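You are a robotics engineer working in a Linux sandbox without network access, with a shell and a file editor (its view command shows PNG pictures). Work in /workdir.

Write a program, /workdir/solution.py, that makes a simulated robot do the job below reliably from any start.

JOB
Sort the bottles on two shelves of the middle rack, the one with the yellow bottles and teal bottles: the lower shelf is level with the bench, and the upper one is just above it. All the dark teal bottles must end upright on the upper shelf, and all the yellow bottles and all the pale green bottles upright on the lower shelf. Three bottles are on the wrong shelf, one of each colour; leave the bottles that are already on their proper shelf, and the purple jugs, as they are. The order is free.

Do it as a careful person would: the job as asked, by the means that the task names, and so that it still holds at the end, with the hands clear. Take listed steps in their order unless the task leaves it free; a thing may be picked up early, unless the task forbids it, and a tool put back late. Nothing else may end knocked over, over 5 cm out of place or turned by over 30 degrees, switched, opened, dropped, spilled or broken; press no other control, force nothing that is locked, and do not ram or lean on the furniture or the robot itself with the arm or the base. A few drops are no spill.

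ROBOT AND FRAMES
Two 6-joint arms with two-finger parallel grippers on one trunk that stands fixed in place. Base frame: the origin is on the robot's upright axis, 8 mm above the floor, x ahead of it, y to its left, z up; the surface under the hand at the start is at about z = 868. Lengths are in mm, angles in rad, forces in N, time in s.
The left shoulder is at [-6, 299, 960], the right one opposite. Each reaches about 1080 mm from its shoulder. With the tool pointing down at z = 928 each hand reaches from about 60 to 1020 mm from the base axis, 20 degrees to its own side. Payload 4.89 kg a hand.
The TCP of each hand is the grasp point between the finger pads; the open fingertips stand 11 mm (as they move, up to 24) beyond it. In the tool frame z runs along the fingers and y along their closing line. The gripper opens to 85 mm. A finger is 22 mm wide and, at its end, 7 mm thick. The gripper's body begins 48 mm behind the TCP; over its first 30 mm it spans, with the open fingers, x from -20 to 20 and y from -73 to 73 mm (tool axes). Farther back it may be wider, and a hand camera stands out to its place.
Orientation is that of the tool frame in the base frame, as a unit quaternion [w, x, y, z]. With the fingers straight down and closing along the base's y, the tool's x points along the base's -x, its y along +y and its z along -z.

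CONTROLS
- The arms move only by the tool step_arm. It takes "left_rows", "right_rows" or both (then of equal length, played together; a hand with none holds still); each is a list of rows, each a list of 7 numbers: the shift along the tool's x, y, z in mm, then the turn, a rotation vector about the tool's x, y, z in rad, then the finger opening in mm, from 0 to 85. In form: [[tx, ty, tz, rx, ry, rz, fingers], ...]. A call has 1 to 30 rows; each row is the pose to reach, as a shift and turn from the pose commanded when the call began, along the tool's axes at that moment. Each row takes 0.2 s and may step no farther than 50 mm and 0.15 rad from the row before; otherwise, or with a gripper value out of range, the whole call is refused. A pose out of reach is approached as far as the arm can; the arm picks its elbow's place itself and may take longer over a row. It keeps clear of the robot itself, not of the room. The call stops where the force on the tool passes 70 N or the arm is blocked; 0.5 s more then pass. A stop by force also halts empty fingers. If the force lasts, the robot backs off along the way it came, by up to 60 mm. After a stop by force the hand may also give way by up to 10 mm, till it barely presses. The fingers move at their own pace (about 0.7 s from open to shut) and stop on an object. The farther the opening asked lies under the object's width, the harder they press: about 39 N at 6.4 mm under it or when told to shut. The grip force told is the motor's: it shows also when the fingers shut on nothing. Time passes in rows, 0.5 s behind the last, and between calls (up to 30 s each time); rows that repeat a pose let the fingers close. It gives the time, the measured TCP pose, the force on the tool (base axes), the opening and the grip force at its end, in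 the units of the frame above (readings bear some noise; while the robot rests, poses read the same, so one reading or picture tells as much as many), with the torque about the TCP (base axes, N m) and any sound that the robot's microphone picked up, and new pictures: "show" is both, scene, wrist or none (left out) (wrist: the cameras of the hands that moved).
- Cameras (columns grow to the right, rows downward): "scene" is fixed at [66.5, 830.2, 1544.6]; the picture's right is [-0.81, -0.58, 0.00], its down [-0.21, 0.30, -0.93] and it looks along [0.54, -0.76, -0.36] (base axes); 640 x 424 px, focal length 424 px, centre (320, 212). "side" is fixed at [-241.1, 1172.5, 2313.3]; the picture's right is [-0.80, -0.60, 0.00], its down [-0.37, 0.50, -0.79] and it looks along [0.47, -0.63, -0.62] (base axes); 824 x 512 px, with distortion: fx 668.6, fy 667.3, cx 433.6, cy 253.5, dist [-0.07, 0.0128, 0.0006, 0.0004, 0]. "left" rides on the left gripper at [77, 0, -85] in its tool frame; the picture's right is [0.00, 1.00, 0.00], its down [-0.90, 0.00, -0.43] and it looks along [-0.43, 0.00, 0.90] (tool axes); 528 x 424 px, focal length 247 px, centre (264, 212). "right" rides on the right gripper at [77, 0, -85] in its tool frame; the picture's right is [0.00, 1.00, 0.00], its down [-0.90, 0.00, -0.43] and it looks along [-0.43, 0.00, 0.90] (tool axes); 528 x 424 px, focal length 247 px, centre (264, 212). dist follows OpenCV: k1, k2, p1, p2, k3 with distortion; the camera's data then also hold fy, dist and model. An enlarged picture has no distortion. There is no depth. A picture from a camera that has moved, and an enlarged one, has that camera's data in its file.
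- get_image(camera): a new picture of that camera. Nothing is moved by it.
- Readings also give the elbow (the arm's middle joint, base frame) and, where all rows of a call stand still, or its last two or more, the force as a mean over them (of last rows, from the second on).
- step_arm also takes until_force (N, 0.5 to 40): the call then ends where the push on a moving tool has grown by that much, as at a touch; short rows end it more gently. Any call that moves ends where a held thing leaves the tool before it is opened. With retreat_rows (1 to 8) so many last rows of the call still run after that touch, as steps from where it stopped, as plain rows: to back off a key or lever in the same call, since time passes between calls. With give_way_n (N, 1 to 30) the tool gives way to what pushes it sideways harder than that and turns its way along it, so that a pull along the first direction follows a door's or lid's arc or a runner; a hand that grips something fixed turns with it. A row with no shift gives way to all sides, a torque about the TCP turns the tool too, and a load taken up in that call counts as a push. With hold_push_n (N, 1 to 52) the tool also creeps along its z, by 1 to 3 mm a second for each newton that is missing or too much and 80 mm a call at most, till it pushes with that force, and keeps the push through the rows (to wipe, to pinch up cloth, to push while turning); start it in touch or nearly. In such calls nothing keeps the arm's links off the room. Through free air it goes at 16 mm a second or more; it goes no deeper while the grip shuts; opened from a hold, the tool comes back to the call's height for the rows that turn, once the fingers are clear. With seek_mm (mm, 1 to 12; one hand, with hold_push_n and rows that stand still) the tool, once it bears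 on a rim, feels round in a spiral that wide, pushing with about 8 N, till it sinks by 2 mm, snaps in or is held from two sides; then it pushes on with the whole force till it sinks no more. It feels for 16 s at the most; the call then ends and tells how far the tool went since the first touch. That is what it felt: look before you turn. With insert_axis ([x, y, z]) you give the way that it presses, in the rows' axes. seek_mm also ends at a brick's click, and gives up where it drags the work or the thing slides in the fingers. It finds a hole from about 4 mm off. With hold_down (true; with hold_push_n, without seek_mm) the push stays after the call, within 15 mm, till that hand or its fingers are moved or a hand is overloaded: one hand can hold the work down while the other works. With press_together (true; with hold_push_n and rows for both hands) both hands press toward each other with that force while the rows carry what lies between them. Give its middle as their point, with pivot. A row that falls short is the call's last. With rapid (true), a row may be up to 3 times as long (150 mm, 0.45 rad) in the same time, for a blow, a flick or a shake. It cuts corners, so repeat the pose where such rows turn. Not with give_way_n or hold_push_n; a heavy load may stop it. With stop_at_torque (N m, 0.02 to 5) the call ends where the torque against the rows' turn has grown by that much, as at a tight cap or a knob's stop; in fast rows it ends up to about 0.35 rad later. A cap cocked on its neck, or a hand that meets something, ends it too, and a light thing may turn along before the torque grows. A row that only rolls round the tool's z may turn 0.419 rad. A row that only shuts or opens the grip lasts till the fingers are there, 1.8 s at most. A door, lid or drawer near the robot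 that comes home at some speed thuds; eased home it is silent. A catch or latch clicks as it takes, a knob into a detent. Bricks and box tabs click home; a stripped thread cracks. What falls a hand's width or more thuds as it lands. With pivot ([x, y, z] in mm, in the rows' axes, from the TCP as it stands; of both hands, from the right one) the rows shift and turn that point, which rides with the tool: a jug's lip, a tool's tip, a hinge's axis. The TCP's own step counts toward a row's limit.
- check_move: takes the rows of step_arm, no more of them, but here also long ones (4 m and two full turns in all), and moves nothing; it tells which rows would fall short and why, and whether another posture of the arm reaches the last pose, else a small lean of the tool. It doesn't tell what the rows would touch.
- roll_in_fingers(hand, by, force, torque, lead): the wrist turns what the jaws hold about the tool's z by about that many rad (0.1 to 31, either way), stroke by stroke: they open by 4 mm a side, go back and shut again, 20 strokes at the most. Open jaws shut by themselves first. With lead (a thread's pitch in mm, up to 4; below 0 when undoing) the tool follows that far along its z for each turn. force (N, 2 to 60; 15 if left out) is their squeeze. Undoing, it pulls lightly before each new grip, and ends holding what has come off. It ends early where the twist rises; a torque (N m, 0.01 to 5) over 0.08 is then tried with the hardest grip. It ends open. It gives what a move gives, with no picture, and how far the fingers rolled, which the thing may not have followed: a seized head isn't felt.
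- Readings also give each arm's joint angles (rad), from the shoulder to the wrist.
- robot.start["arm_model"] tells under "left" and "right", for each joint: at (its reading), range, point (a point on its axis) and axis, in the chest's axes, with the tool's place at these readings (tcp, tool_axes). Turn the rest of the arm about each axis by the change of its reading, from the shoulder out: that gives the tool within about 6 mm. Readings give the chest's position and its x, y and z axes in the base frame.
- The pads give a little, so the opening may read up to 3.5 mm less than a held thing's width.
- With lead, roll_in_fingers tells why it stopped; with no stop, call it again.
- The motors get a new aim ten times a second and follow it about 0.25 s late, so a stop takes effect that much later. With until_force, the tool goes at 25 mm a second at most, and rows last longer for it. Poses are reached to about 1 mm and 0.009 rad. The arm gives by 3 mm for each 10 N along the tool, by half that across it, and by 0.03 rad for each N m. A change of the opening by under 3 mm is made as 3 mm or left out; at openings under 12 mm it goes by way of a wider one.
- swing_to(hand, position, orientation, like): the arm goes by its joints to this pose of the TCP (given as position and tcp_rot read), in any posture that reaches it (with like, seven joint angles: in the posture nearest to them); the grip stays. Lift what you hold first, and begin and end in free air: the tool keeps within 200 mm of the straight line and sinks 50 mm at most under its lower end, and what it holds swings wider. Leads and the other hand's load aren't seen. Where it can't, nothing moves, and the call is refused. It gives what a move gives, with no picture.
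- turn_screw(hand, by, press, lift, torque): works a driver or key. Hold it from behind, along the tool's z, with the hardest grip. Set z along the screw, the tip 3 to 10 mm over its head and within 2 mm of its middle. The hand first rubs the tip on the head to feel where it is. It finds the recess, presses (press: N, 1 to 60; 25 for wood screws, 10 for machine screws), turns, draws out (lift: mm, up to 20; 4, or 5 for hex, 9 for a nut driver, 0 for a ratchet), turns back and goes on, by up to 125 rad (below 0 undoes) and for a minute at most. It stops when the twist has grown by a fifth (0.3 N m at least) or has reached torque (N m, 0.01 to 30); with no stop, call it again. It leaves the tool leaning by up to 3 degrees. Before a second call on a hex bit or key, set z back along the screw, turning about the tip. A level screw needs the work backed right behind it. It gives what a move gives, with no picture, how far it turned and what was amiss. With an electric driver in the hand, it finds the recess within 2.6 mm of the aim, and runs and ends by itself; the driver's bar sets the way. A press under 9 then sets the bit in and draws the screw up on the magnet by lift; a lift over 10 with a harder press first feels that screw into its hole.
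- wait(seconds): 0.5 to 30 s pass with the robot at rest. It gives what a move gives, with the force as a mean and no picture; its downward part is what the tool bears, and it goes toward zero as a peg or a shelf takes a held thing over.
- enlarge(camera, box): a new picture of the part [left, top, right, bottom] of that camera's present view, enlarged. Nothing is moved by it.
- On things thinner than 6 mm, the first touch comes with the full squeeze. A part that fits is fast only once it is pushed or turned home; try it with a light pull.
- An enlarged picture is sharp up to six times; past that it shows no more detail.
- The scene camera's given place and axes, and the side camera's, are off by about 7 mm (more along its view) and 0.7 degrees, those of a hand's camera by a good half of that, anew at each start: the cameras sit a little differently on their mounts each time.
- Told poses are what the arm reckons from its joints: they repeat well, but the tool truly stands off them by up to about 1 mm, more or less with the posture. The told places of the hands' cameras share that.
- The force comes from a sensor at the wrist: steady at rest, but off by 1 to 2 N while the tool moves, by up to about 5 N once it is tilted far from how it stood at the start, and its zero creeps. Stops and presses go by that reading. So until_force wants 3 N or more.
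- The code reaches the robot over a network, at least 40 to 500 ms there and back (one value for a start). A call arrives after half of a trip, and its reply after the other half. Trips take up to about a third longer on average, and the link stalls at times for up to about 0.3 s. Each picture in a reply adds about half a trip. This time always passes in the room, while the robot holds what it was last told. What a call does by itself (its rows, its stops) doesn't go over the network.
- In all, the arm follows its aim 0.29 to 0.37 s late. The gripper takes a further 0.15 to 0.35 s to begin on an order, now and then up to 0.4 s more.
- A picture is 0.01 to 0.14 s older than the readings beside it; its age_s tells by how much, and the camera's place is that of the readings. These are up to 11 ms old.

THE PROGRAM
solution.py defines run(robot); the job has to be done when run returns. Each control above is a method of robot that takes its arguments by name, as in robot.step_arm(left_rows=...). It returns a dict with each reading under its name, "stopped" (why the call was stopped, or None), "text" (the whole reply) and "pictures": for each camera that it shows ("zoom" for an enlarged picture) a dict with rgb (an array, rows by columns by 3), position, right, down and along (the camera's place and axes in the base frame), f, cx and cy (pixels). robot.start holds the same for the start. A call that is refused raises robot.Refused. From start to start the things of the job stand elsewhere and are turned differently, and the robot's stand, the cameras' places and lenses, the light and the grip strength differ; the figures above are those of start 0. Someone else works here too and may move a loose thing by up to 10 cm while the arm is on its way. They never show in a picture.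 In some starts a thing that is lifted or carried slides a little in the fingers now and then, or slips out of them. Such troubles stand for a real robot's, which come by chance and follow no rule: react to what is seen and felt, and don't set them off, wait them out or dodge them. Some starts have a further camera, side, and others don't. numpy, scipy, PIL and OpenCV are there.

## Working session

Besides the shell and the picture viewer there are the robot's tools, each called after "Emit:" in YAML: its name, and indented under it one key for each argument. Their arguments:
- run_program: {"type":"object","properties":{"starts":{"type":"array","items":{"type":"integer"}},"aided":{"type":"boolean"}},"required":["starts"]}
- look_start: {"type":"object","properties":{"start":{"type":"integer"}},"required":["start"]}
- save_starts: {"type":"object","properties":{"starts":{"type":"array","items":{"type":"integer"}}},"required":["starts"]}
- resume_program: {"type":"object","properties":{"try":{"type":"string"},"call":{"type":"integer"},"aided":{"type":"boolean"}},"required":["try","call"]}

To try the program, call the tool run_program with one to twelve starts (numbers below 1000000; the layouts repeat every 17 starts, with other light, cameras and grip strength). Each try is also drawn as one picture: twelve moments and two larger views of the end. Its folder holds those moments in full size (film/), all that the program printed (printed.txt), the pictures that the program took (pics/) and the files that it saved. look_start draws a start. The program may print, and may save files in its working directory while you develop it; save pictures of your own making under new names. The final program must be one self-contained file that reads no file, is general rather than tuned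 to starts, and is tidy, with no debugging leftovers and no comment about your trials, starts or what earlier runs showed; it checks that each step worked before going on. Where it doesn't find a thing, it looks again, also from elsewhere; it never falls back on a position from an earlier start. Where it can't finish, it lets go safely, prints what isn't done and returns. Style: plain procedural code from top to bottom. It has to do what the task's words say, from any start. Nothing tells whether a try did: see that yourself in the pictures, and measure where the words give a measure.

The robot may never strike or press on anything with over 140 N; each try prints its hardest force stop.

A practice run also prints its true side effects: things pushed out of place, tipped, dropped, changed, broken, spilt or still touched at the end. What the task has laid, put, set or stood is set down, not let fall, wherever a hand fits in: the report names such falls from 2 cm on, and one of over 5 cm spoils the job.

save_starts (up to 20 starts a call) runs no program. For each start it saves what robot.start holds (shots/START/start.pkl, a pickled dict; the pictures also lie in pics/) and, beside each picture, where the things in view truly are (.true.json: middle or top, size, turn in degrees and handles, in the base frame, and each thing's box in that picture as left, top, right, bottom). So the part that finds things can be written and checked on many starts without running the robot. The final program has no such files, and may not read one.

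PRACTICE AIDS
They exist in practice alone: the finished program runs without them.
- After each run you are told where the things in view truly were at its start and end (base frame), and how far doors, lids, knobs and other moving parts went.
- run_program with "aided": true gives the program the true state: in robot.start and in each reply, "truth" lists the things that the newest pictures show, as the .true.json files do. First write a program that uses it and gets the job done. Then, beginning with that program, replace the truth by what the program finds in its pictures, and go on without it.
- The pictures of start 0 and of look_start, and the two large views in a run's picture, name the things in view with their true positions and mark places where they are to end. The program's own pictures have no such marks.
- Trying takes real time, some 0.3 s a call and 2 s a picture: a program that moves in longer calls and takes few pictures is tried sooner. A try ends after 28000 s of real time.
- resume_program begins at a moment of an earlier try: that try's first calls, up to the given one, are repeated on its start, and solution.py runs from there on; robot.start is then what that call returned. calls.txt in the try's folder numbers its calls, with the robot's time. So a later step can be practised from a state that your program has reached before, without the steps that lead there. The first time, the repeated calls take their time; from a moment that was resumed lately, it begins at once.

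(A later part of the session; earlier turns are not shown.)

```bash
cd /workdir && sed -n 1,520p solution.py
```

```text
"""Sorts the bottles of the middle rack: teal ones up, yellow and pale green ones down.

The hands work level, with their cameras on top. Bottles are found by fitting their outlines
to colour-classified pictures taken from several places. Lengths are in mm, angles in rad.
"""
import cv2
import numpy as np
from scipy.spatial.transform import Rotation

UP = np.array([0.0, 0.0, 1.0])
SIDE = {"left": 1, "right": -1}

LOWER, UPPER = 0, 1
PROPER_SHELF = {"green": LOWER, "yellow": LOWER, "teal": UPPER}
ROUGH_BENCH_Z = 873.0   # only to aim the first looks; the shelves' heights are measured from them
RACK_WIDTH = 973.0
SHELF_PITCH = 374.0
SHELF_LIP = 35.0
HEADROOM = 300.0        # from a shelf up to the price cards that hang from the next one

OPEN, SHUT = 85.0, 0.0
FAST, CARRY, SLOW = 240.0, 200.0, 100.0         # top speeds, mm/s
GRIP_HEIGHT = {"green": 114.0, "yellow": 120.0, "teal": 88.0}
COLLAR = np.array([21.0, 0.0, 184.0])           # the teal bottle's round neck, from its foot
LIFT = 20.0
SQUARE = 0.2            # a flat bottle that stands more askew to the fingers than this is turned first
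LOOSE = 32.0            # a bottle that has slid this far in the fingers is put back and taken anew
BACK_ROW = 220.0        # depth in the rack from which the stock at the back stands
OUTSIDE = -95.0         # depth in the rack at which a hand and its bottle are clear of the shelves

HAND_LENGTH, WRIST_RISE, WRIST_OFFSET, ARM_LENGTH = 242.0, 100.0, 134.0, 817.0

# ---------------------------------------------------------------- what the things look like

GREY, UNSEEN, DARK, WHITE, BROWN, BEIGE, YELLOW, LIME, LEAF, MINT, SHEEN, TEAL, PURPLE = range(13)

# Colour, and its ranges of hue (degrees), saturation and brightness, as logs against the room's grey.
COLOUR_RULES = [
    (DARK, (0, 360), (0.0, 0.12), (-9.0, 0.1)),
    (WHITE, (25, 75), (0.07, 0.33), (0.6, 9.0)),
    (BROWN, (0, 27), (0.19, 0.8), (-0.8, 9.0)),
    (BEIGE, (27, 54), (0.24, 0.55), (0.0, 9.0)),
    (YELLOW, (27, 54), (0.55, 9.0), (0.0, 9.0)),
    (LIME, (54, 68), (0.35, 9.0), (-0.2, 9.0)),
    (LEAF, (68, 88), (0.3, 9.0), (-0.6, 9.0)),
    (MINT, (88, 152), (0.09, 0.4), (0.1, 9.0)),
    (MINT, (110, 150), (0.15, 0.4), (-0.8, 0.1)),
    (SHEEN, (152, 196), (0.17, 0.4), (-0.6, 9.0)),
    (TEAL, (160, 195), (0.36, 9.0), (-1.0, 9.0)),
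    (PURPLE, (243, 315), (0.06, 0.32), (0.2, 9.0)),
]

# How much a colour speaks for a part of a thing; other colours speak against it.
PART_COLOURS = {
    "yellow": {YELLOW: 1, LIME: 0.5, LEAF: 0, BEIGE: -0.5},
    "lime label": {YELLOW: 0.6, LIME: 1, LEAF: 1, BEIGE: 0, WHITE: 0, GREY: -0.5},
    "brown cap": {BROWN: 1.5, BEIGE: 0},
    "teal": {TEAL: 1.3, SHEEN: 0.3, MINT: 0},
    "teal label": {TEAL: 1.3, SHEEN: 0, MINT: 0.7, LEAF: 0, BROWN: 0, WHITE: 0, BEIGE: 0.2},
    "beige cap": {BEIGE: 1.5, WHITE: -0.3},
    "green": {MINT: 1, SHEEN: 0},
    "white label": {WHITE: 0.8, MINT: 0, BEIGE: 0, GREY: -0.4, DARK: -0.8},
    "black cap": {DARK: 0.5, GREY: 0},
    "purple": {PURPLE: 1.2},
    "purple label": {PURPLE: 1.2, WHITE: 0.5, BEIGE: 0.5, LIME: 0, LEAF: 0.5, GREY: -0.5, DARK: -0.5},
    "green cap": {LEAF: 1.5, LIME: 0.5},
}
PARTS = [None, *PART_COLOURS]
GAIN = np.array([[0 if part is None or colour == UNSEEN else PART_COLOURS[part].get(colour, -1)
                  for colour in range(PURPLE + 1)] for part in PARTS], np.float32)

# Cross sections from the foot up: height, shift along the long side, half length, half
# thickness, and the part that ends there.
SECTIONS = {
    "yellow": [(0, 0, 32, 18, None), (8, 0, 37.5, 23, "yellow"), (55, 0, 34, 21.5, "yellow"),
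               (130, 0, 34, 21.5, "yellow"), (172, 0, 37, 22.5, "yellow"), (193, 0, 35.5, 21.5, "yellow"),
               (208, 0, 20, 18.5, "yellow"), (209, 0, 18, 18, "brown cap"), (243, 0, 16, 16, "brown cap")],
    "teal": [(0, 0, 37, 18, None), (8, 0, 42, 22.5, "teal label"), (70, 0, 46.5, 24.5, "teal label"),
             (120, 2, 45, 22.5, "teal label"), (150, 15.5, 31, 19, "teal"), (162, 21, 23, 17.5, "teal"),
             (174, 21, 16.5, 16.5, "teal"), (190, 21, 16, 16, "beige cap"), (191, 21, 10, 9, "beige cap"),
             (212, 7, 5, 5, "beige cap")],
    "green": [(0, 0, 29, 29, None), (7, 0, 35, 35, "green"), (22, 0, 35, 35, "green"),
              (81, 0, 35, 35, "white label"), (98, 0, 34.5, 34.5, "green"), (114, 0, 29, 29, "green"),
              (133, 0, 34, 34, "green"), (156, 0, 32.5, 32.5, "green"), (173, 0, 26, 26, "green"),
              (186, 0, 15, 15, "green"), (206, 0, 14.5, 14.5, "black cap")],
    "jug": [(0, 0, 48, 23, None), (22, 0, 58.5, 29, "purple"), (170, 0, 58.5, 29, "purple label"),
            (198, 0, 56, 28, "purple"), (215, 4, 42, 23, "purple"), (226, 6, 16.5, 16.5, "purple"),
            (253, 6, 16, 16, "green cap")],
}


def ring(height, shift, length, thickness):
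    """Points round a cross section: a circle, or a rounded oblong where the section is flat."""
    angle = np.linspace(0, 2 * np.pi, 24, endpoint=False)
    unit = np.c_[np.cos(angle), np.sin(angle)]
    unit = np.sign(unit) * np.abs(unit) ** max(0.66, thickness / length)
    return np.c_[shift + length * unit[:, 0], thickness * unit[:, 1], np.full(len(angle), height)]


RINGS = {kind: np.array([ring(*section[:4]) for section in sections]) for kind, sections in SECTIONS.items()}

# The labels on the yellow bottle's two flat faces, in upright strips; they tell how it is turned.
LABEL_STRIPS = np.array([[ring(height, 0, 34, 21.5)[first + step]
                          for height, step in ((161, 0), (161, 3), (41, 3), (41, 0))]
                         for first in (3, 6, 15, 18)]) * [0.93, 1, 1]


# ---------------------------------------------------------------- geometry

def turned(yaw, pitch=0.0):
    return Rotation.from_euler("ZY", [yaw, pitch]).as_matrix()


def heading(yaw):
    return np.stack([np.cos(yaw), np.sin(yaw), 0 * yaw], axis=-1)


def wrapped(angle, period=2 * np.pi):
    return (angle + period / 2) % period - period / 2


def apart(a, b):
    """Distance between two points, as seen from above."""
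    return float(np.hypot(a[0] - b[0], a[1] - b[1]))


def yaw_of(thing):
    return float(np.arctan2(thing["axes"][1, 0], thing["axes"][0, 0]))


def surface_points(thing):
    return RINGS[thing["kind"]] @ thing["axes"].T + thing["foot"]


# ---------------------------------------------------------------- reading pictures

# Outline of one half of the open gripper in its own camera, in focal lengths from the picture's centre.
GRIPPER_OUTLINE = np.array([[0, 0.66], [0.44, 0.66], [0.44, 0.48], [0.33, 0.36], [0.33, 0.14], [0.47, 0.14],
                            [0.65, 0.39], [2, 0.46], [2, 2], [0, 2]])


def make_view(picture, near=()):
    """A hand camera's picture with each pixel's colour named. Near things don't count toward the room's grey."""
    view = {"position": np.array(picture["position"], float), "f": picture["f"],
            "axes": np.array([picture["right"], picture["down"], picture["along"]], float),
            "centre": np.array([picture["cx"], picture["cy"]]) - 0.5,
            "colours": np.full(picture["rgb"].shape[:2], GREY, np.uint8)}
    colours = view["colours"]
    room = without(view, near, 25)["colours"] != UNSEEN
    red, green, blue = cv2.split(np.log(cv2.GaussianBlur(picture["rgb"].astype(np.float32), (0, 0), 0.9) + 6))
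    channels = red - (green + blue) / 2, 0.866 * (green - blue), np.maximum(np.maximum(red, green), blue)
    warm, fresh, bright = (channel - np.median(channel[room]) for channel in channels)
    measures = np.degrees(np.arctan2(fresh, warm)) % 360, np.hypot(warm, fresh), bright
    for colour, *ranges in COLOUR_RULES:
        fits = [(value >= low) & (value <= high) for value, (low, high) in zip(measures, ranges)]
        colours[np.all(fits, axis=0)] = colour
    for side in (1, -1):
        cv2.fillPoly(colours, [np.int32(GRIPPER_OUTLINE * [side, 1] * view["f"] + view["centre"])], UNSEEN)
    view["bright"] = bright
    return view


def project(view, points):
    local = (points - view["position"]) @ view["axes"].T
    return local[..., :2] / np.maximum(local[..., 2:], 10.0) * view["f"] + view["centre"]


def sample(image, pixels, outside):
    column, row = np.rint(pixels[..., 0]).astype(int), np.rint(pixels[..., 1]).astype(int)
    height, width = image.shape
    inside = (column >= 0) & (column < width) & (row >= 0) & (row < height)
    return np.where(inside, image[row.clip(0, height - 1), column.clip(0, width - 1)], outside)


def draw(view, thing):
    """The window of the picture that the thing covers, and which of its parts shows at each pixel."""
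    pixels = project(view, surface_points(thing))
    size = view["colours"].shape[::-1]
    low = np.clip(np.floor(pixels.min(axis=(0, 1))), 0, size).astype(int)
    high = np.clip(np.ceil(pixels.max(axis=(0, 1))) + 1, 0, size).astype(int)
    parts = np.zeros((high - low)[::-1], np.uint8)
    if parts.size:
        corners = np.int32((pixels - low) * 16)
        for index, section in enumerate(SECTIONS[thing["kind"]][1:]):
            hull = cv2.convexHull(corners[index:index + 2].reshape(-1, 2))
            cv2.fillConvexPoly(parts, hull, PARTS.index(section[4]), cv2.LINE_8, 4)
        if thing["kind"] == "yellow":
            for strip in np.int32((project(view, LABEL_STRIPS @ thing["axes"].T + thing["foot"]) - low) * 16):
                if cv2.contourArea(strip, oriented=True) > 0:
                    cv2.fillConvexPoly(parts, strip, PARTS.index("lime label"), cv2.LINE_8, 4)
    return (slice(low[1], high[1]), slice(low[0], high[0])), parts


def without(view, things, margin=3):
    """The view with these things' pixels left out."""
    covered = np.zeros_like(view["colours"])
    for thing in things:
        window, parts = draw(view, thing)
        covered[window] |= parts
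    covered = cv2.dilate(covered, np.ones((margin, margin), np.uint8))
    return {**view, "colours": np.where(covered > 0, UNSEEN, view["colours"]).astype(np.uint8)}


def evidence(views, thing):
    """For each view, the pixels that speak for the thing less those against it, and the pixels seen of it."""
    counts = []
    for view in views:
        window, parts = draw(view, thing)
        colours = view["colours"][window]
        counts.append((GAIN[parts, colours].sum(), np.count_nonzero((parts > 0) & (colours != UNSEEN))))
    return np.array(counts, float).T


def support(views, thing):
    return evidence(views, thing)[0].sum()


def climb(score, steps, halvings):
    """Pattern search from zero along the given steps; returns the best offset and its score."""
    steps = np.array(steps, float)
    best = np.zeros(steps.shape[1])
    most = score(best)
    for _ in range(halvings):
        for _ in range(8):
            before = most
            for step in steps:
                for trial in (best + step, best - step):
                    value = score(trial)
                    if value > most:
                        best, most = trial, value
                        break
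            if most == before:
                break
        steps = steps / 2
    return best, most


def rated(views, thing):
    """The thing with its match (1 is perfect) and the area in mm^2 that supports it in an average view."""
    gain, seen = evidence(views, thing)
    middle = thing["foot"] + 100 * thing["axes"][:, 2]
    pixel = np.array([(middle - view["position"]) @ view["axes"][2] / view["f"] for view in views])
    return {**thing, "match": gain.sum() / max(seen.sum(), 1), "area": np.mean(gain * pixel ** 2)}


def fit_standing(views, guess, halvings):
    """The place and turn near the guess at which an upright thing best fits the views."""
    def moved(thing, offset):
        return {**thing, "foot": thing["foot"] + offset[:3], "axes": turned(yaw_of(thing) + offset[3])}

    def improved(thing, scale, rounds):
        offset, most = climb(lambda offset: support(views, moved(thing, offset)), np.array(steps) * scale, rounds)
        return most, moved(thing, offset)

    ray = guess["foot"] + 100 * UP - np.mean([view["position"] for view in views], axis=0)
    ray = ray / np.linalg.norm(ray)
    steps = [[-8 * ray[1], 8 * ray[0], 0, 0], [*(20 * ray), 0], [0, 0, 6, 0]]
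    if guess["kind"] != "green":
        steps.append([0, 0, 0, 0.3])
    starts = {"green": [0], "jug": [0, 1.57], "yellow": [0, 0.8, 1.57, 2.4], "teal": np.arange(6) * 1.05}
    rough = [improved(moved(guess, np.array([0, 0, 0, yaw])), 1, 2) for yaw in starts[guess["kind"]]]
    best = max(rough, key=lambda pair: pair[0])[1]
    return rated(views, improved(best, 0.5, halvings - 1)[1])


def cutout(kind, yaw):
    """Points spread evenly over a thing's outline as it faces the robot, and the part at each."""
    sections = SECTIONS[kind]
    heights = [section[0] for section in sections]
    across = (RINGS[kind] @ turned(yaw).T)[..., 1]
    points, parts = [], []
    for count, z in enumerate(np.arange(6, heights[-1], 14)):
        low, high = np.interp(z, heights, across.min(axis=1)), np.interp(z, heights, across.max(axis=1))
        for y in np.arange(-72 + 9 * (count % 2), 72, 18):
            if low < y < high:
                points.append([0, y, z])
                parts.append(PARTS.index(sections[np.searchsorted(heights, z)][4]))
    return np.array(points, np.float32), np.array(parts)


def find_standing(views, z, low, high):
    """All bottles and jugs that stand at about height z between two corners, the clearest first."""
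    grid = np.mgrid[low[0]:high[0]:18, low[1]:high[1]:12].reshape(2, -1).T
    grid = np.c_[grid, np.full(len(grid), z)]
    yaws = {"green": [0], "jug": [1.57], "yellow": [0, 1.57], "teal": [0, 1.57, -1.57]}
    searches = [{"kind": kind, "yaw": yaw, "feet": grid, "cutout": cutout(kind, yaw)}
                for kind in SECTIONS for yaw in yaws[kind]]
    found = []
    for _ in range(30):
        most, guess = 5.0, None
        for search in searches:
            points, parts = search["cutout"]
            points = search["feet"][:, None] + points
            scores = np.mean([GAIN[parts, sample(view["colours"], project(view, points), UNSEEN)].sum(axis=1)
                              for view in views], axis=0)
            if scores.size and scores.max() > most:
                most = scores.max()
                guess = {"kind": search["kind"], "foot": search["feet"][scores.argmax()],
                         "axes": turned(search["yaw"])}
            search["feet"] = search["feet"][scores > -0.3 * len(parts)]
        if guess is None:
            break
        thing = fit_standing(views, guess, 3)
        if thing["match"] > 0.35 and thing["area"] > 1000 and abs(thing["foot"][2] - z) < 30:
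            found.append(thing)
            views = [without(view, [thing]) for view in views]
        for search in searches:
            if search["kind"] == guess["kind"]:
                search["feet"] = search["feet"][np.linalg.norm(search["feet"] - guess["foot"], axis=1) > 40]
    return found


def mount_error(views, tcp, tool):
    """How far the camera sits from its told place, in tool axes, by the bright edges of the open fingers.

    The views are of one hand; tcp and tool give its pose in the last of them.
    """
    def contrast(offsets, reach):
        lengthwise = [(y, z) for z in np.linspace(-23, 6, 10) for y in (44.5 + reach, 49.5 - reach)]
        beside = [(y, z) for z in np.linspace(-23, 6, 10) for y in (44.5 - reach, 49.5 + reach)]
        on = lengthwise + [(y, -26.5 + reach) for y in (46, 47, 48)] + [(47, 8 - 2 * reach)] * 3
        off = beside + [(y, -26.5 - reach) for y in (46, 47, 48)] + [(47, 8 + 2 * reach)] * 3
        points = np.array([[[11, side * y, z] for side in (1, -1) for y, z in spots] for spots in (on, off)])
        pixels = project(views[-1], (points - offsets[..., None, None, :]) @ tool.T + tcp)
        values = sample(bright, (pixels + 0.5) * 4 - 0.5, 0.0).mean(axis=-1)
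        return values[..., 0] - values[..., 1]

    bright = cv2.resize(np.mean([view["bright"] for view in views], axis=0), None, fx=4, fy=4)
    offsets = np.mgrid[-14:14.1, -14:14.1, -14:14.1].reshape(3, -1).T
    rough = offsets[contrast(offsets, 1.2).argmax()]
    steps = 0.5 * np.array([[1, 0, 0], [0, 1, 0], [0, 0, 1], [-1, 0, 1]])
    fine, most = climb(lambda offset: contrast(rough + offset, 0.5), steps, 3)
    return rough + fine if most > 0.15 else np.zeros(3)


def find_front(views, heights, things):
    """The rack's front: where it crosses the base's x axis and how it is turned, by the shelves' edges."""
    lines = [heights[LOWER], heights[UPPER], heights[UPPER] - SHELF_LIP]
    feet = np.array([thing["foot"] for thing in things])
    ys = np.linspace(feet[:, 1].min(), feet[:, 1].max(), 60)
    edges = [cv2.Sobel(view["bright"], cv2.CV_32F, 0, 1).clip(-1, 1) * (without(view, things, 7)["colours"] != UNSEEN)
             for view in views]
    best = (-1.0, None, None)
    for yaw in np.arange(-0.3, 0.3, 0.006):
        xs = np.quantile(feet[:, 0] + feet[:, 1] * np.tan(yaw), 0.2) - np.arange(24, 110, 2.0)
        points = np.stack(np.broadcast_arrays(xs[:, None] - ys * np.tan(yaw), ys, 0.0), axis=-1)
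        scores = sum(np.max([np.abs(sample(edge, project(view, points + (z + slack) * UP), 0.0).mean(axis=1))
                             for slack in (-3, 0, 3)], axis=0) ** 0.5
                     for view, edge in zip(views, edges) for z in lines)
        best = max(best, (scores.max(), xs[scores.argmax()], yaw))
    return best[1], best[2]


# ---------------------------------------------------------------- moving the arms

def level(yaw, pitch=0.0):
    """Tool axes with the fingers along yaw, dipped by pitch, and the camera on top."""
    return turned(yaw, pitch) @ np.array([[0.0, 0.0, 1.0], [0.0, -1.0, 0.0], [1.0, 0.0, 0.0]])


def pose(rig, hand):
    w, x, y, z = rig["now"][hand + "_tcp_rot"]
    return np.array(rig["now"][hand + "_position"], float), Rotation.from_quat([x, y, z, w]).as_matrix()


def width(rig, hand):
    return rig["now"][hand + "_grip_width"]


def is_holding(rig, hand):
    return rig["grip"][hand] == SHUT and width(rig, hand) > 15


def glide(rig, hand, position, tool, speed=FAST, **options):
    """One straight move with a soft start and end; returns why it was stopped, if it was."""
    start, axes = pose(rig, hand)
    shift = axes.T @ (position - start)
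    turn = Rotation.from_matrix(axes.T @ tool).as_rotvec()
    length = max(np.linalg.norm(shift), 340 * np.linalg.norm(turn))
    count = int(np.ceil(1.5 * length / (0.2 * speed))) + 1
    if count > 30:
        halfway = axes @ Rotation.from_rotvec(turn / 2).as_matrix()
        return (glide(rig, hand, (start + position) / 2, halfway, speed, **options)
                or glide(rig, hand, position, tool, speed, **options))
    time = np.arange(1, count + 1) / count
    rows = np.c_[np.outer(time ** 2 * (3 - 2 * time), np.r_[shift, turn]), np.full(count, rig["grip"][hand])]
    rig["now"] = rig["robot"].step_arm(**{hand + "_rows": rows.tolist()}, **options)
    return rig["now"]["stopped"]


def move(rig, hand, position, tool, speed=FAST, tolerance=4.0, **options):
    """A straight move that has to arrive."""
    for _ in range(3):
        stopped = glide(rig, hand, position, tool, speed, **options)
        if stopped:
            raise RuntimeError(stopped)
        if np.linalg.norm(pose(rig, hand)[0] - position) < tolerance:
            return
    raise RuntimeError(f"the {hand} hand fell short of its aim")


def set_grip(rig, hand, opening):
    if rig["grip"][hand] != opening:
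        rig["grip"][hand] = float(opening)
        rig["now"] = rig["robot"].step_arm(**{hand + "_rows": [[0.0] * 6 + [float(opening)]]})


def look(rig, hand, near=()):
    picture = dict(rig["robot"].get_image(camera=hand)["pictures"][hand])
    picture["position"] = picture["position"] + pose(rig, hand)[1] @ rig["mount"][hand]
    return make_view(picture, near)


def tool_at(rig, hand, joints):
    """The TCP and tool axes at these joint angles."""
    model = rig["model"][hand]
    turn, shift = np.eye(3), np.array(rig["now"]["chest position"], float)
    for axis, point, zero, angle in zip(model["axis"], model["point"], model["at"], joints):
        joint = Rotation.from_rotvec(np.array(axis) * (angle - zero)).as_matrix()
        shift = shift + turn @ (point - joint @ point)
        turn = turn @ joint
    return turn @ model["tcp"] + shift, turn @ np.transpose(model["tool_axes"])


def swing(rig, hand, goal):
    """Goes to a posture by the joints, in stages, so that the tool stays in the free air over the bench."""
    start = np.array(rig["now"][hand + "_joint angles"])
    for share in (1 / 3, 2 / 3, 1):
        joints = start + share * (np.array(goal) - start)
        position, tool = tool_at(rig, hand, joints)
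        rig["now"] = rig["robot"].swing_to(hand=hand, position=position.tolist(), like=joints.tolist(),
                                           orientation=np.roll(Rotation.from_matrix(tool).as_quat(), 1).tolist())
        if np.abs(rig["now"][hand + "_joint angles"] - joints).max() > 0.2:
            raise RuntimeError(f"the {hand} wrist did not turn over")


def level_hands(rig):
    """Draws both hands back, and turns their wrists over so that they point at the rack."""
    for hand, side in SIDE.items():
        move(rig, hand, np.array([380.0, side * 300.0, 1400.0]), np.diag([-1.0, 1.0, -1.0]), tolerance=30)
    for hand in SIDE:
        swing(rig, hand, [0.0, -0.5, 0.0, 1.7, -0.37, -1.57, 0.0])


def park(rig, hand):
    place = np.array([440.0, SIDE[hand] * 540.0, 1400.0])
    if np.linalg.norm(pose(rig, hand)[0] - place) > 40:
        move(rig, hand, place, level(SIDE[hand] * 0.6), tolerance=40)


def make_way_for(rig, hand):
    park(rig, "right" if hand == "left" else "left")


# ---------------------------------------------------------------- planning

def depth_of(rack, points):
    """How far behind the shelves' front edge."""
    return (points - rack["origin"]) @ heading(rack["yaw"])


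def along_of(rack, points):
    """How far to the left along the shelves' front edge."""
    return (points - rack["origin"]) @ heading(rack["yaw"] + np.pi / 2)


def rack_point(rack, depth, along, z):
    return rack["origin"] + turned(rack["yaw"]) @ [depth, along, z]


def shelf_of(rack, point):
    return UPPER if point[2] > rack["z"][UPPER] - 40 else LOWER


def way_out(rack, tcp, yaw, least=0.0):
    """The place outside the rack straight behind a hand."""
    back = np.maximum((depth_of(rack, tcp) - OUTSIDE) / np.cos(yaw - rack["yaw"]), least)
    return tcp - heading(yaw) * back[..., None]


def is_sorted(rack, thing):
    """Whether the bottle stands on its proper shelf, well behind the edge."""
    return shelf_of(rack, thing["foot"]) == PROPER_SHELF[thing["kind"]] and depth_of(rack, thing["foot"]) > 40


def is_among(things, thing):
    return any(other is thing for other in things)


def all_but(things, thing):
    return [other for other in things if other is not thing]


def footprint(thing):
    """Circles (x, y, radius) that cover the thing as seen from above."""
    _, shift, length, thickness, _ = max(SECTIONS[thing["kind"]], key=lambda section: section[2])
    return [[*(thing["foot"] + thing["axes"] @ [shift + end * (length - thickness), 0, 0])[:2], thickness + 2]
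            for end in (-1, 1)]


def breadth(thing, yaws):
    """The thing's width at its grip height between fingers that point along each of the yaws."""
    heights = np.array([section[0] for section in SECTIONS[thing["kind"]]])
    points = surface_points(thing)[np.abs(heights - GRIP_HEIGHT[thing["kind"]]) <= 30].reshape(-1, 3)
    return np.ptp(points[:, :2] @ np.array([-np.sin(yaws), np.cos(yaws)]), axis=0)


def wrist_frame(rig, hand, tcp, along):
    """The wrist's middle, its up and outward directions, and the arm's spare reach, for a hand along this line.

    The reach is also used up near the shoulder, far across the trunk, and with the wrist bent sharply.
    """
    base = np.add(rig["model"][hand]["point"][0], rig["now"]["chest position"])
    wrist = tcp - HAND_LENGTH * along
    x, y = wrist[..., 0] - base[0], wrist[..., 1] - base[1]
    plane = np.arctan2(y, x) + SIDE[hand] * np.arcsin(np.minimum(WRIST_OFFSET / np.hypot(x, y), 1))
    left = heading(plane + np.pi / 2)
    up = np.cross(along, left)
    up = up / np.linalg.norm(up, axis=-1, keepdims=True)
    outward = SIDE[hand] * left
```

```bash
cd /workdir && sed -n 521,1100p solution.py
```

```text
    stretch = np.linalg.norm(wrist + WRIST_RISE * up + WRIST_OFFSET * outward - base, axis=-1)
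    bend = SIDE[hand] * (np.arctan2(along[..., 1], along[..., 0]) - plane)
    angle = np.min([1.35 - 0.8 * along[..., 2] - bend, 1.65 + bend, 1.05 + SIDE[hand] * plane], axis=0)
    return wrist, up, outward, np.min([ARM_LENGTH - stretch, stretch - 225, 400 * angle], axis=0)


def ease(rig, rack, things, hand, tcps, yaws, pitch, opening, load=0.0):
    """How comfortably a hand gets straight in to each TCP (rows) at each yaw (columns).

    It is 0 at best, and minus infinity where the arm does not reach or would touch something.
    """
    tcps = np.reshape(tcps, (-1, 1, 3))
    ahead = heading(yaws)
    left = np.cross(UP, ahead)
    along = np.cos(pitch) * ahead - np.sin(pitch) * UP
    wrist, up, outward, spare = wrist_frame(rig, hand, tcps, along)
    spare = np.minimum(spare, wrist_frame(rig, hand, way_out(rack, tcps, yaws, 110) + 2 * LIFT * UP, along)[3])
    half = np.reshape(opening, (-1, 1)) / 2
    finger = [(-8, half + 4, 6), (15, half + 5, 9), (40, half + 18, 13), (80, 54, 14)]
    balls = [(tcps - back * along + side * out * left, radius) for back, out, radius in finger for side in (1, -1)]
    balls += [(tcps - back * along, 42) for back in (110, 170, 250)] + [(tcps + 0 * along, load)]
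    balls += [(wrist + WRIST_RISE * up + out * outward, radius) for out, radius in ((0, 55), (80, 44), (145, 44))]
    shelf = shelf_of(rack, tcps[0, 0])
    circles = np.reshape([circle for thing in things if shelf_of(rack, thing["foot"]) == shelf
                          for circle in footprint(thing)], (-1, 3))
    room = np.full(spare.shape, np.inf)
    for centre, radius in balls:
        offset = circles[:, :2] - centre[..., None, :2]
        before = np.maximum((offset * ahead[:, None, :2]).sum(axis=-1), 0)
        beside = (offset * left[:, None, :2]).sum(axis=-1)
        to_things = np.min(np.hypot(before, beside) - circles[:, 2], axis=-1, initial=np.inf)
        height = centre[..., 2] - rack["z"][shelf]
        to_shelves = np.maximum(-depth_of(rack, centre) - 12, np.minimum(height, HEADROOM - LIFT - height))
        to_bench = centre[..., 2] - rack["z"][LOWER] - 15
        room = np.minimum(room, np.min([to_things, to_shelves, to_bench], axis=0) - radius)
    comfort = (-80 * np.exp(-room / 18) - 40 * np.exp(-np.maximum(spare, 0) / 20)
               - 25 * (yaws - rack["yaw"]) ** 2 - 40 * abs(pitch))
    return np.where((room > 3) & (spare > 4), comfort, -np.inf)


def best_turn(rig, rack, others, thing, wanted):
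    """The most comfortable way to turn a bottle on its spot, as far as wanted if there is room.

    The teal bottle is too broad for the fingers, so it is taken by its neck for that.
    """
    yaws = rack["yaw"] + np.linspace(-0.9, 0.9, 37)
    by_neck, by_body = (COLLAR, -0.17, 70.0), (GRIP_HEIGHT[thing["kind"]] * UP, 0.0, OPEN)
    point, pitch, opening = by_neck if thing["kind"] == "teal" else by_body
    grips = [thing["foot"] + turned(turn) @ thing["axes"] @ point for turn in (0, wanted)]
    options = []
    for hand in SIDE:
        comfort = ease(rig, rack, others, hand, grips, yaws, pitch, opening).min(axis=0)
        for start, end in np.ndindex(len(yaws), len(yaws)):
            worst = comfort[min(start, end):max(start, end) + 1].min()
            left_over = abs(wanted - yaws[end] + yaws[start])
            if np.isfinite(worst) and left_over < abs(wanted) - 0.15:
                options.append({"worth": worst - 150 * left_over, "thing": thing, "hand": hand, "grip": grips[0],
                                "pitch": pitch, "yaw": yaws[start], "opening": opening, "spot_yaw": yaws[end]})
    return max(options, key=lambda option: option["worth"], default=None)


def best_move(rig, rack, things, thing, shelf, pitches, wished):
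    """The most comfortable way for one hand to stand the thing on a shelf, near one of the wished places."""
    kind, others = thing["kind"], all_but(things, thing)
    rise = GRIP_HEIGHT[kind] * UP
    yaws = rack["yaw"] + np.linspace(-0.75, 0.75, 31)
    turns = wrapped(yaws - yaw_of(thing), np.pi)
    askew = {"green": 0 * turns, "teal": np.abs(turns),
             "yellow": np.minimum(np.abs(turns), 0.12 + np.pi / 2 - np.abs(turns))}[kind]
    awkward = np.where(askew > SQUARE, 30 + 5 * np.abs(turns), 300 * askew ** 2)
    openings = np.where((askew > SQUARE) & (kind == "teal"), 75.0, np.minimum(breadth(thing, yaws) + 26, OPEN))
    spots = np.array([rack_point(rack, depth, along, rack["z"][shelf]) for depth in (70, 95, 130)
                      for along in np.arange(*rack["span"], 15)])
    remote = 0.03 * np.min([np.linalg.norm((spots - place)[:, :2], axis=1) for place in wished], axis=0)
    remote = remote + 0.1 * np.abs(depth_of(rack, spots) - 85)
    options = []
    for hand in SIDE:
        for pitch in pitches:
            picks = ease(rig, rack, others, hand, thing["foot"] + rise, yaws, pitch, openings)[0] - awkward
            pick = picks.argmax()
            turn = best_turn(rig, rack, others, thing, turns[pick]) if askew[pick] > SQUARE else None
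            if np.isinf(picks[pick]) or (kind == "teal" and askew[pick] > SQUARE and not turn):
                continue
            places = ease(rig, rack, others, hand, spots + rise, yaws[1::2], pitch, openings[pick] + 12, 58)
            worths = picks[pick] + places - remote[:, None]
            spot, place = np.unravel_index(worths.argmax(), worths.shape)
            if np.isfinite(worths.max()):
                options.append({"worth": worths.max(), "thing": thing, "hand": hand, "grip": thing["foot"] + rise,
                                "pitch": pitch, "yaw": yaws[pick], "opening": openings[pick], "turn": turn,
                                "spot": spots[spot], "spot_yaw": yaws[1::2][place]})
    return max(options, key=lambda option: option["worth"], default=None)


def best_order(rig, rack, things, strays):
    """The worth and the moves of the most comfortable order in which to sort the strays."""
    best = (-1000.0 * len(strays), [])
    for thing in strays:
        fellows = [other["foot"] for other in things if other["kind"] == thing["kind"] and is_sorted(rack, other)]
        plan = best_move(rig, rack, things, thing, PROPER_SHELF[thing["kind"]], (0.0, -0.12),
                         fellows or [thing["foot"]])
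        if plan:
            placed = {**thing, "foot": plan["spot"], "axes": turned(plan["spot_yaw"] - plan["yaw"]) @ thing["axes"]}
            worth, rest = best_order(rig, rack, all_but(things, thing) + [placed], all_but(strays, thing))
            if worth + plan["worth"] > best[0]:
                best = (worth + plan["worth"], [plan] + rest)
    return best


def next_move(rig, rack, strays):
    """The next move: to a bottle's proper shelf, or else to a handier place on the shelf where it is.

    A bottle that has come to stand on the bench is in the way, so it goes first.
    """
    strays = [thing for thing in strays if depth_of(rack, thing["foot"]) < 0] or strays
    plans = best_order(rig, rack, rack["things"], strays)[1]
    for thing in strays:
        if not any(plans):
            handy = rack_point(rack, 0, np.sign(thing["foot"][1]) * 120, 0)
            plans = [best_move(rig, rack, rack["things"], thing, shelf_of(rack, thing["foot"]),
                               (0.0, -0.15, -0.3, -0.45), [handy])]
    return plans[0] if plans else None


# ---------------------------------------------------------------- looking at the rack

def survey_views(rig, spread):
    """Views of both shelves from both hands, by shelf. Each camera's mount is gauged on the way."""
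    views = {LOWER: [], UPPER: []}
    for hand, side in SIDE.items():
        make_way_for(rig, hand)
        set_grip(rig, hand, OPEN)
        rig["mount"][hand] = np.zeros(3)
        own = []
        for shelf, y in ((UPPER, 250), (UPPER, 60), (LOWER, 60), (LOWER, 230)):
            place = np.array([440 + spread / 2, side * (y + spread), ROUGH_BENCH_Z + shelf * SHELF_PITCH + 190])
            move(rig, hand, place, level(0.0), tolerance=60)
            own.append(look(rig, hand))
            views[shelf].append(own[-1])
        tcp, tool = pose(rig, hand)
        rig["mount"][hand] = mount_error(own, tcp, tool)
        for view in own:
            view["position"] = view["position"] + tool @ rig["mount"][hand]
    return views


def survey(rig, spread):
    """The middle rack: its front edge, the heights of the two shelves, the things on them and how far they range."""
    views = survey_views(rig, spread)
    rows = [find_standing(views[shelf], ROUGH_BENCH_Z + shelf * SHELF_PITCH, (540, -800), (1300, 800))
            for shelf in (LOWER, UPPER)]
    if min(map(len, rows)) < 2:
        return None
    heights = [float(np.median([thing["foot"][2] for thing in row])) for row in rows]
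    things = rows[LOWER] + rows[UPPER]
    middle = np.average([thing["foot"][1] for thing in things], weights=[thing["area"] for thing in things])
    things = [thing for thing in things if abs(thing["foot"][1] - middle) < 0.6 * RACK_WIDTH]
    x, yaw = find_front(views[LOWER] + views[UPPER], heights, things)
    rack = {"origin": np.array([x, 0.0, 0.0]), "yaw": yaw, "z": heights, "things": things}
    alongs = sorted(along_of(rack, thing["foot"]) for thing in things)
    rack["span"] = (alongs[1], alongs[-2])
    return rack


def strays_in(rack, kinds):
    """For each of these colours, the most clearly seen bottle on the wrong shelf."""
    wrong = [thing for thing in rack["things"] if thing["kind"] in kinds and thing["match"] > 0.4
             and shelf_of(rack, thing["foot"]) != PROPER_SHELF[thing["kind"]]]
    return list({thing["kind"]: thing for thing in sorted(wrong, key=lambda thing: thing["area"])}.values())


def find_rack(rig, kinds):
    """Surveys the rack, from other places too if need be, until a misplaced bottle of each colour is seen."""
    racks = []
    for spread in (0.0, 110.0, -60.0):
        racks += filter(None, [survey(rig, spread)])
        if racks and len(strays_in(racks[-1], kinds)) == len(kinds):
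            break
    if not racks:
        raise RuntimeError("the rack with the bottles was not found")
    return max(racks, key=lambda rack: len(strays_in(rack, kinds)))


def refresh(rack, views, place, reach, target=None):
    """Brings the things round a place up to date; tells whether the target is among those seen."""
    shelf = shelf_of(rack, place)
    known = [old for old in rack["things"] if shelf_of(rack, old["foot"]) == shelf or old is target]
    found = find_standing(views, rack["z"][shelf], place[:2] - reach, place[:2] + reach)
    pairs = [(new, old) for new in found for old in known if new["kind"] == old["kind"]]
    target_seen = False
    for new, old in sorted(pairs, key=lambda pair: np.linalg.norm(pair[0]["foot"] - pair[1]["foot"])):
        if not (is_among(found, new) and is_among(known, old)):
            continue
        far = apart(new["foot"], old["foot"]) > 120
        if old is target:
            if new["match"] < 0.45 or new["area"] < 3000 or (far and depth_of(rack, new["foot"]) > BACK_ROW):
                continue
            target_seen = True
        elif far:
            continue
        if old is target or support(views, old) < 0.6 * support(views, new):
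            old.update(fit_standing(views, new, 5))
        found, known = all_but(found, new), all_but(known, old)
    rack["things"] += [new for new in found if apart(new["foot"], place) < reach and new["match"] > 0.45]
    return target_seen


def within_reach(rig, hand, place, yaw):
    """The place, drawn toward the arm's own side until a level hand gets there."""
    places = np.linspace(place, [540.0, SIDE[hand] * 180.0, place[2]], 40)
    return places[np.minimum(wrist_frame(rig, hand, places, heading(yaw))[3], 25).argmax()]


def look_closely(rig, rack, hand, thing, slants=(0.35, -0.35), distance=210.0):
    """Looks from several sides at where the bottle should stand; tells whether it was found there or nearby."""
    make_way_for(rig, hand)
    set_grip(rig, hand, OPEN)
    views = []
    for slant in slants:
        way = heading(rack["yaw"] - SIDE[hand] * slant)
        back = max(distance, (depth_of(rack, thing["foot"]) - OUTSIDE) / np.cos(slant))
        yaw = rack["yaw"] - SIDE[hand] * (slant + 0.1)
        place = within_reach(rig, hand, thing["foot"] - back * way + 150 * UP, yaw)
        move(rig, hand, place, level(yaw), tolerance=60)
        views.append(look(rig, hand))
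    return refresh(rack, views, thing["foot"], distance, thing)


def locate(rig, rack, hand, thing):
    """Finds a bottle again, near where it should be or else anywhere in the rack; tells whether it stands."""
    if look_closely(rig, rack, hand, thing) or look_closely(rig, rack, hand, thing, (-0.5, 0.0, 0.5), 270.0):
        return True
    views = survey_views(rig, 30.0)
    for shelf in (LOWER, UPPER):
        if refresh(rack, views[shelf], rack_point(rack, 100, np.mean(rack["span"]), rack["z"][shelf]), 520, thing):
            return look_closely(rig, rack, hand, thing)
    return False


def aim_error(rig, hand, thing, yaw):
    """Takes a look on the way in: how far the bottle stands beside its expected place, if it is still there."""
    def shifted(offset):
        return {**thing, "foot": thing["foot"] + turned(yaw) @ offset}

    view = look(rig, hand, [thing])
    offset = climb(lambda offset: support([view], shifted(offset)), [[0, 4, 0], [6, 0, 0]], 4)[0]
    slack = max(20, 0.12 * apart(pose(rig, hand)[0], thing["foot"]))
    if rated([view], shifted(offset))["match"] < 0.2 or abs(offset[0]) > slack or abs(offset[1]) > 10:
        raise RuntimeError(f"the {thing['kind']} bottle is not where it was")
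    return turned(yaw) @ (offset * [0, 1, 0])


# ---------------------------------------------------------------- handling a bottle

def take(rig, rack, hand, thing, grip, yaw, pitch, opening):
    """Goes in with an eye on the bottle and shuts the fingers at the grip point; returns the hold."""
    tool = level(yaw, pitch)
    make_way_for(rig, hand)
    entry = way_out(rack, grip, yaw, 105)
    move(rig, hand, entry, tool)
    if apart(entry, grip) > 150:
        aim_error(rig, hand, thing, yaw)
        move(rig, hand, grip - 105 * heading(yaw), tool, CARRY)
    error = aim_error(rig, hand, thing, yaw)
    grip, thing = grip + error, {**thing, "foot": thing["foot"] + error}
    set_grip(rig, hand, opening)
    if np.linalg.norm(error) > 2.5:
        move(rig, hand, grip - 90 * heading(yaw), tool, SLOW)
    move(rig, hand, grip, tool, SLOW)
    aim_error(rig, hand, thing, yaw)
    set_grip(rig, hand, SHUT)
    if not 26 < width(rig, hand) < 78:
        raise RuntimeError(f"the fingers did not shut on the {thing['kind']} bottle")
    if 38 < width(rig, hand) < 52:      # held by its two faces, so it is square to the fingers now
        thing = {**thing, "axes": turned(wrapped(yaw - yaw_of(thing), np.pi)) @ thing["axes"]}
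    tcp, tool = pose(rig, hand)
    return {"kind": thing["kind"], "foot": tool.T @ (thing["foot"] - tcp), "axes": tool.T @ thing["axes"], "slid": 0.0}


def held_thing(rig, hand, hold):
    tcp, tool = pose(rig, hand)
    return {"kind": hold["kind"], "foot": tcp + tool @ hold["foot"] - hold["slid"] * UP, "axes": tool @ hold["axes"]}


def check_hold(rig, hand, hold):
    """Makes sure that the bottle is still held and notes how far it has slid down in the fingers."""
    if not is_holding(rig, hand):
        raise RuntimeError(f"the {hold['kind']} bottle slipped out")
    trials = {slid: held_thing(rig, hand, {**hold, "slid": slid}) for slid in np.arange(0, 66, 1.5)}
    view = look(rig, hand, [held_thing(rig, hand, hold)])
    slid = max(trials, key=lambda slid: support([view], trials[slid]))
    if rated([view], trials[slid])["match"] > 0.2:
        hold["slid"] = slid


def carry(rig, hand, hold, foot, tool, speed, **options):
    """Brings the held bottle's foot to a place."""
    move(rig, hand, foot - tool @ hold["foot"] + hold["slid"] * UP, tool, speed, **options)
    check_hold(rig, hand, hold)


def lower(rig, hand, gap):
    """Lowers the hand until what it holds rests on a surface that is about gap below; tells whether it does.

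    A touch that comes too early is felt for once more.
    """
    tcp, tool = pose(rig, hand)
    for force in (4.0, 5.0):
        touched = glide(rig, hand, tcp - (max(gap, 0) + 22) * UP, tool, 25.0, until_force=force)
        if touched and tcp[2] - pose(rig, hand)[0][2] > gap - 8:
            break
    return bool(touched)


def back_out(rig, rack, hand, least):
    """Draws the hand straight back out of the rack, and at least this far."""
    tcp, tool = pose(rig, hand)
    place = way_out(rack, tcp, np.arctan2(tool[1, 2], tool[0, 2]), least)
    if apart(place, tcp) > 5:
        move(rig, hand, place, tool, CARRY, tolerance=30)


def set_down(rig, rack, hand, hold, opening):
    """Stands the held bottle on the shelf under it, lets go and backs out; returns it as it should stand."""
    foot = held_thing(rig, hand, hold)["foot"]
    floor = rack["z"][shelf_of(rack, foot)]
    if not lower(rig, hand, foot[2] - floor):
        raise RuntimeError(f"no shelf was felt under the {hold['kind']} bottle")
    thing = held_thing(rig, hand, hold)
    thing["foot"][2] = floor
    set_grip(rig, hand, min(max(opening, width(rig, hand) + 22), OPEN))
    back_out(rig, rack, hand, 110)
    return thing


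def turn_bottle(rig, rack, plan):
    """Turns a flat bottle on its spot, so that the fingers can then take it by its two faces."""
    hand, pitch = plan["hand"], plan["pitch"]
    hold = take(rig, rack, hand, plan["thing"], plan["grip"], plan["yaw"], pitch, plan["opening"])
    foot = held_thing(rig, hand, hold)["foot"] + 8 * UP
    for tool in (level(plan["yaw"], pitch), level(plan["spot_yaw"], pitch)):
        move(rig, hand, foot - tool @ hold["foot"], tool, CARRY)
    return set_down(rig, rack, hand, hold, plan["opening"])


def check_spot(rig, rack, plan, hold):
    """On the way, looks past the held bottle at its new place, which has to be free still."""
    hand, spot = plan["hand"], plan["spot"]
    grip = spot + GRIP_HEIGHT[hold["kind"]] * UP
    yaw = rack["yaw"] - 0.1 * SIDE[hand]
    lookouts = [rack_point(rack, OUTSIDE - 15, along_of(rack, spot) + side * 185 + 30 * SIDE[hand], grip[2] + 70)
                for side in (1, -1)]
    lookouts = [place for place in lookouts if wrist_frame(rig, hand, place, level(yaw, plan["pitch"])[:, 2])[3] > 10
                and rack["span"][0] - 60 < along_of(rack, place) < rack["span"][1] + 60]
    if lookouts:
        place = min(lookouts, key=lambda lookout: apart(lookout, pose(rig, hand)[0]))
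        move(rig, hand, place, level(yaw, plan["pitch"]), CARRY, tolerance=15)
        load = [held_thing(rig, hand, hold)]
        refresh(rack, [without(look(rig, hand, load), load, 25)], spot, 110)
    return np.isfinite(ease(rig, rack, all_but(rack["things"], plan["thing"]), hand, grip,
                            np.array([plan["spot_yaw"]]), plan["pitch"], plan["opening"], 48)[0, 0])


def move_bottle(rig, rack, plan):
    """Takes the bottle out of the rack and stands it on its new spot.

    It goes back to where it stood if it has slid too far in the fingers, or if the spot is no longer free.
    """
    hand, pitch = plan["hand"], plan["pitch"]
    hold = take(rig, rack, hand, plan["thing"], plan["grip"], plan["yaw"], pitch, plan["opening"])
    foot = held_thing(rig, hand, hold)["foot"]
    tool = level(plan["yaw"], pitch)
    for _ in range(3):
        if held_thing(rig, hand, hold)["foot"][2] < foot[2] + LIFT - 6:
            carry(rig, hand, hold, foot + LIFT * UP, tool, SLOW / 2)
    if hold["slid"] > LOOSE:
        return set_down(rig, rack, hand, hold, plan["opening"])
    carry(rig, hand, hold, way_out(rack, foot, plan["yaw"]) + 2 * LIFT * UP, tool, SLOW)
    go_on = hold["slid"] < LOOSE and check_spot(rig, rack, plan, hold)
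    spot, yaw = (plan["spot"], plan["spot_yaw"]) if go_on else (foot, plan["yaw"])
    tool = level(yaw, pitch)
    for _ in range(3):
        carry(rig, hand, hold, way_out(rack, spot, yaw) + 2 * LIFT * UP, tool, CARRY, tolerance=8)
        if held_thing(rig, hand, hold)["foot"][2] > spot[2] + 1.5 * LIFT:
            break
    carry(rig, hand, hold, spot + 0.8 * LIFT * UP, tool, SLOW, tolerance=8, until_force=7.0)
    return set_down(rig, rack, hand, hold, plan["opening"])


def let_go(rig, rack, hand):
    """Puts down what the hand may hold, on the shelf or bench under it, and draws the hand out of the rack.

    Returns the place where the fingers opened.
    """
    tcp, tool = pose(rig, hand)
    was_shut = rig["grip"][hand] == SHUT
    if is_holding(rig, hand):
        shelf = shelf_of(rack, tcp)
        if depth_of(rack, tcp) < 25 and tcp[2] > rack["z"][LOWER] + 230:
            shelf, tcp = LOWER, way_out(rack, tcp, np.arctan2(tool[1, 2], tool[0, 2]))
            glide(rig, hand, tcp, tool, SLOW)
        glide(rig, hand, np.r_[tcp[:2], rack["z"][shelf] + 75], tool, 50.0, until_force=5.0)
        tcp = pose(rig, hand)[0]
    if was_shut:
        set_grip(rig, hand, OPEN)
    back_out(rig, rack, hand, 110 * was_shut)
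    return tcp


def carry_out(rig, rack, plan):
    """One go at a bottle: its turn if it needs one, or else its move. Notes where it should stand afterwards."""
    thing = plan["thing"]
    action, step = (turn_bottle, plan["turn"]) if plan["turn"] else (move_bottle, plan)
    try:
        thing.update(action(rig, rack, step))
    except RuntimeError as mishap:
        print("Trying again:", mishap)
        was_taken = rig["grip"][step["hand"]] == SHUT
        tcp = let_go(rig, rack, step["hand"])
        if was_taken:
            z = rack["z"][shelf_of(rack, tcp)]
            thing["foot"] = rack_point(rack, max(depth_of(rack, tcp), 20), along_of(rack, tcp), z)


# ---------------------------------------------------------------- the job

def sort_bottles(rig, rack, to_do):
    """Moves the strays one at a time. A colour is off the list while its bottle was last seen to stand right.

    A bottle is looked at before and after each go at it, and all of them once more after the last go.
    """
    strays, seen, hand = strays_in(rack, to_do), [], "right"
    for _ in range(40):
        plan = next_move(rig, rack, [thing for thing in strays if not is_sorted(rack, thing)])
        due = [thing for thing in ([plan["thing"]] if plan else strays) if not is_among(seen, thing)]
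        if plan and not due:
            carry_out(rig, rack, plan)
            seen, due = [], [plan["thing"]]
        if not due:
            break
        thing, hand = due[0], plan["hand"] if plan else hand
        to_do.add(thing["kind"])
        if not locate(rig, rack, hand, thing):
            print(f"The {thing['kind']} bottle is not to be seen standing anywhere.")
            strays, rack["things"] = all_but(strays, thing), all_but(rack["things"], thing)
        elif is_sorted(rack, thing):
            to_do.remove(thing["kind"])
        seen.append(thing)


def clear_hands(rig, rack):
    """Empties both hands and parks them away from the rack, the nearer one first."""
    for hand in sorted(SIDE, key=lambda hand: -depth_of(rack, pose(rig, hand)[0])):
        try:
            let_go(rig, rack, hand)
            park(rig, hand)
        except RuntimeError as mishap:
            print(f"The {hand} hand was not drawn back all the way:", mishap)


def run(robot):
    rig = {"robot": robot, "now": robot.start, "model": robot.start["arm_model"],
           "grip": {hand: OPEN for hand in SIDE}, "mount": {hand: np.zeros(3) for hand in SIDE}}
    rack, to_do = None, set(PROPER_SHELF)
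    try:
        level_hands(rig)
        for _ in range(2):
            if to_do:
                rack = find_rack(rig, to_do)
                sort_bottles(rig, rack, to_do)
    except (RuntimeError, robot.Refused) as mishap:
        print("Stopped:", mishap)
    if rack:
        clear_hands(rig, rack)
    for kind, shelf in PROPER_SHELF.items():
        name = "upper" if shelf == UPPER else "lower"
        if kind in to_do:
            print(f"Not done: the misplaced {kind} bottle does not stand on the {name} shelf.")
        else:
            print(f"Done: the {kind} bottle stands on the {name} shelf.")
```

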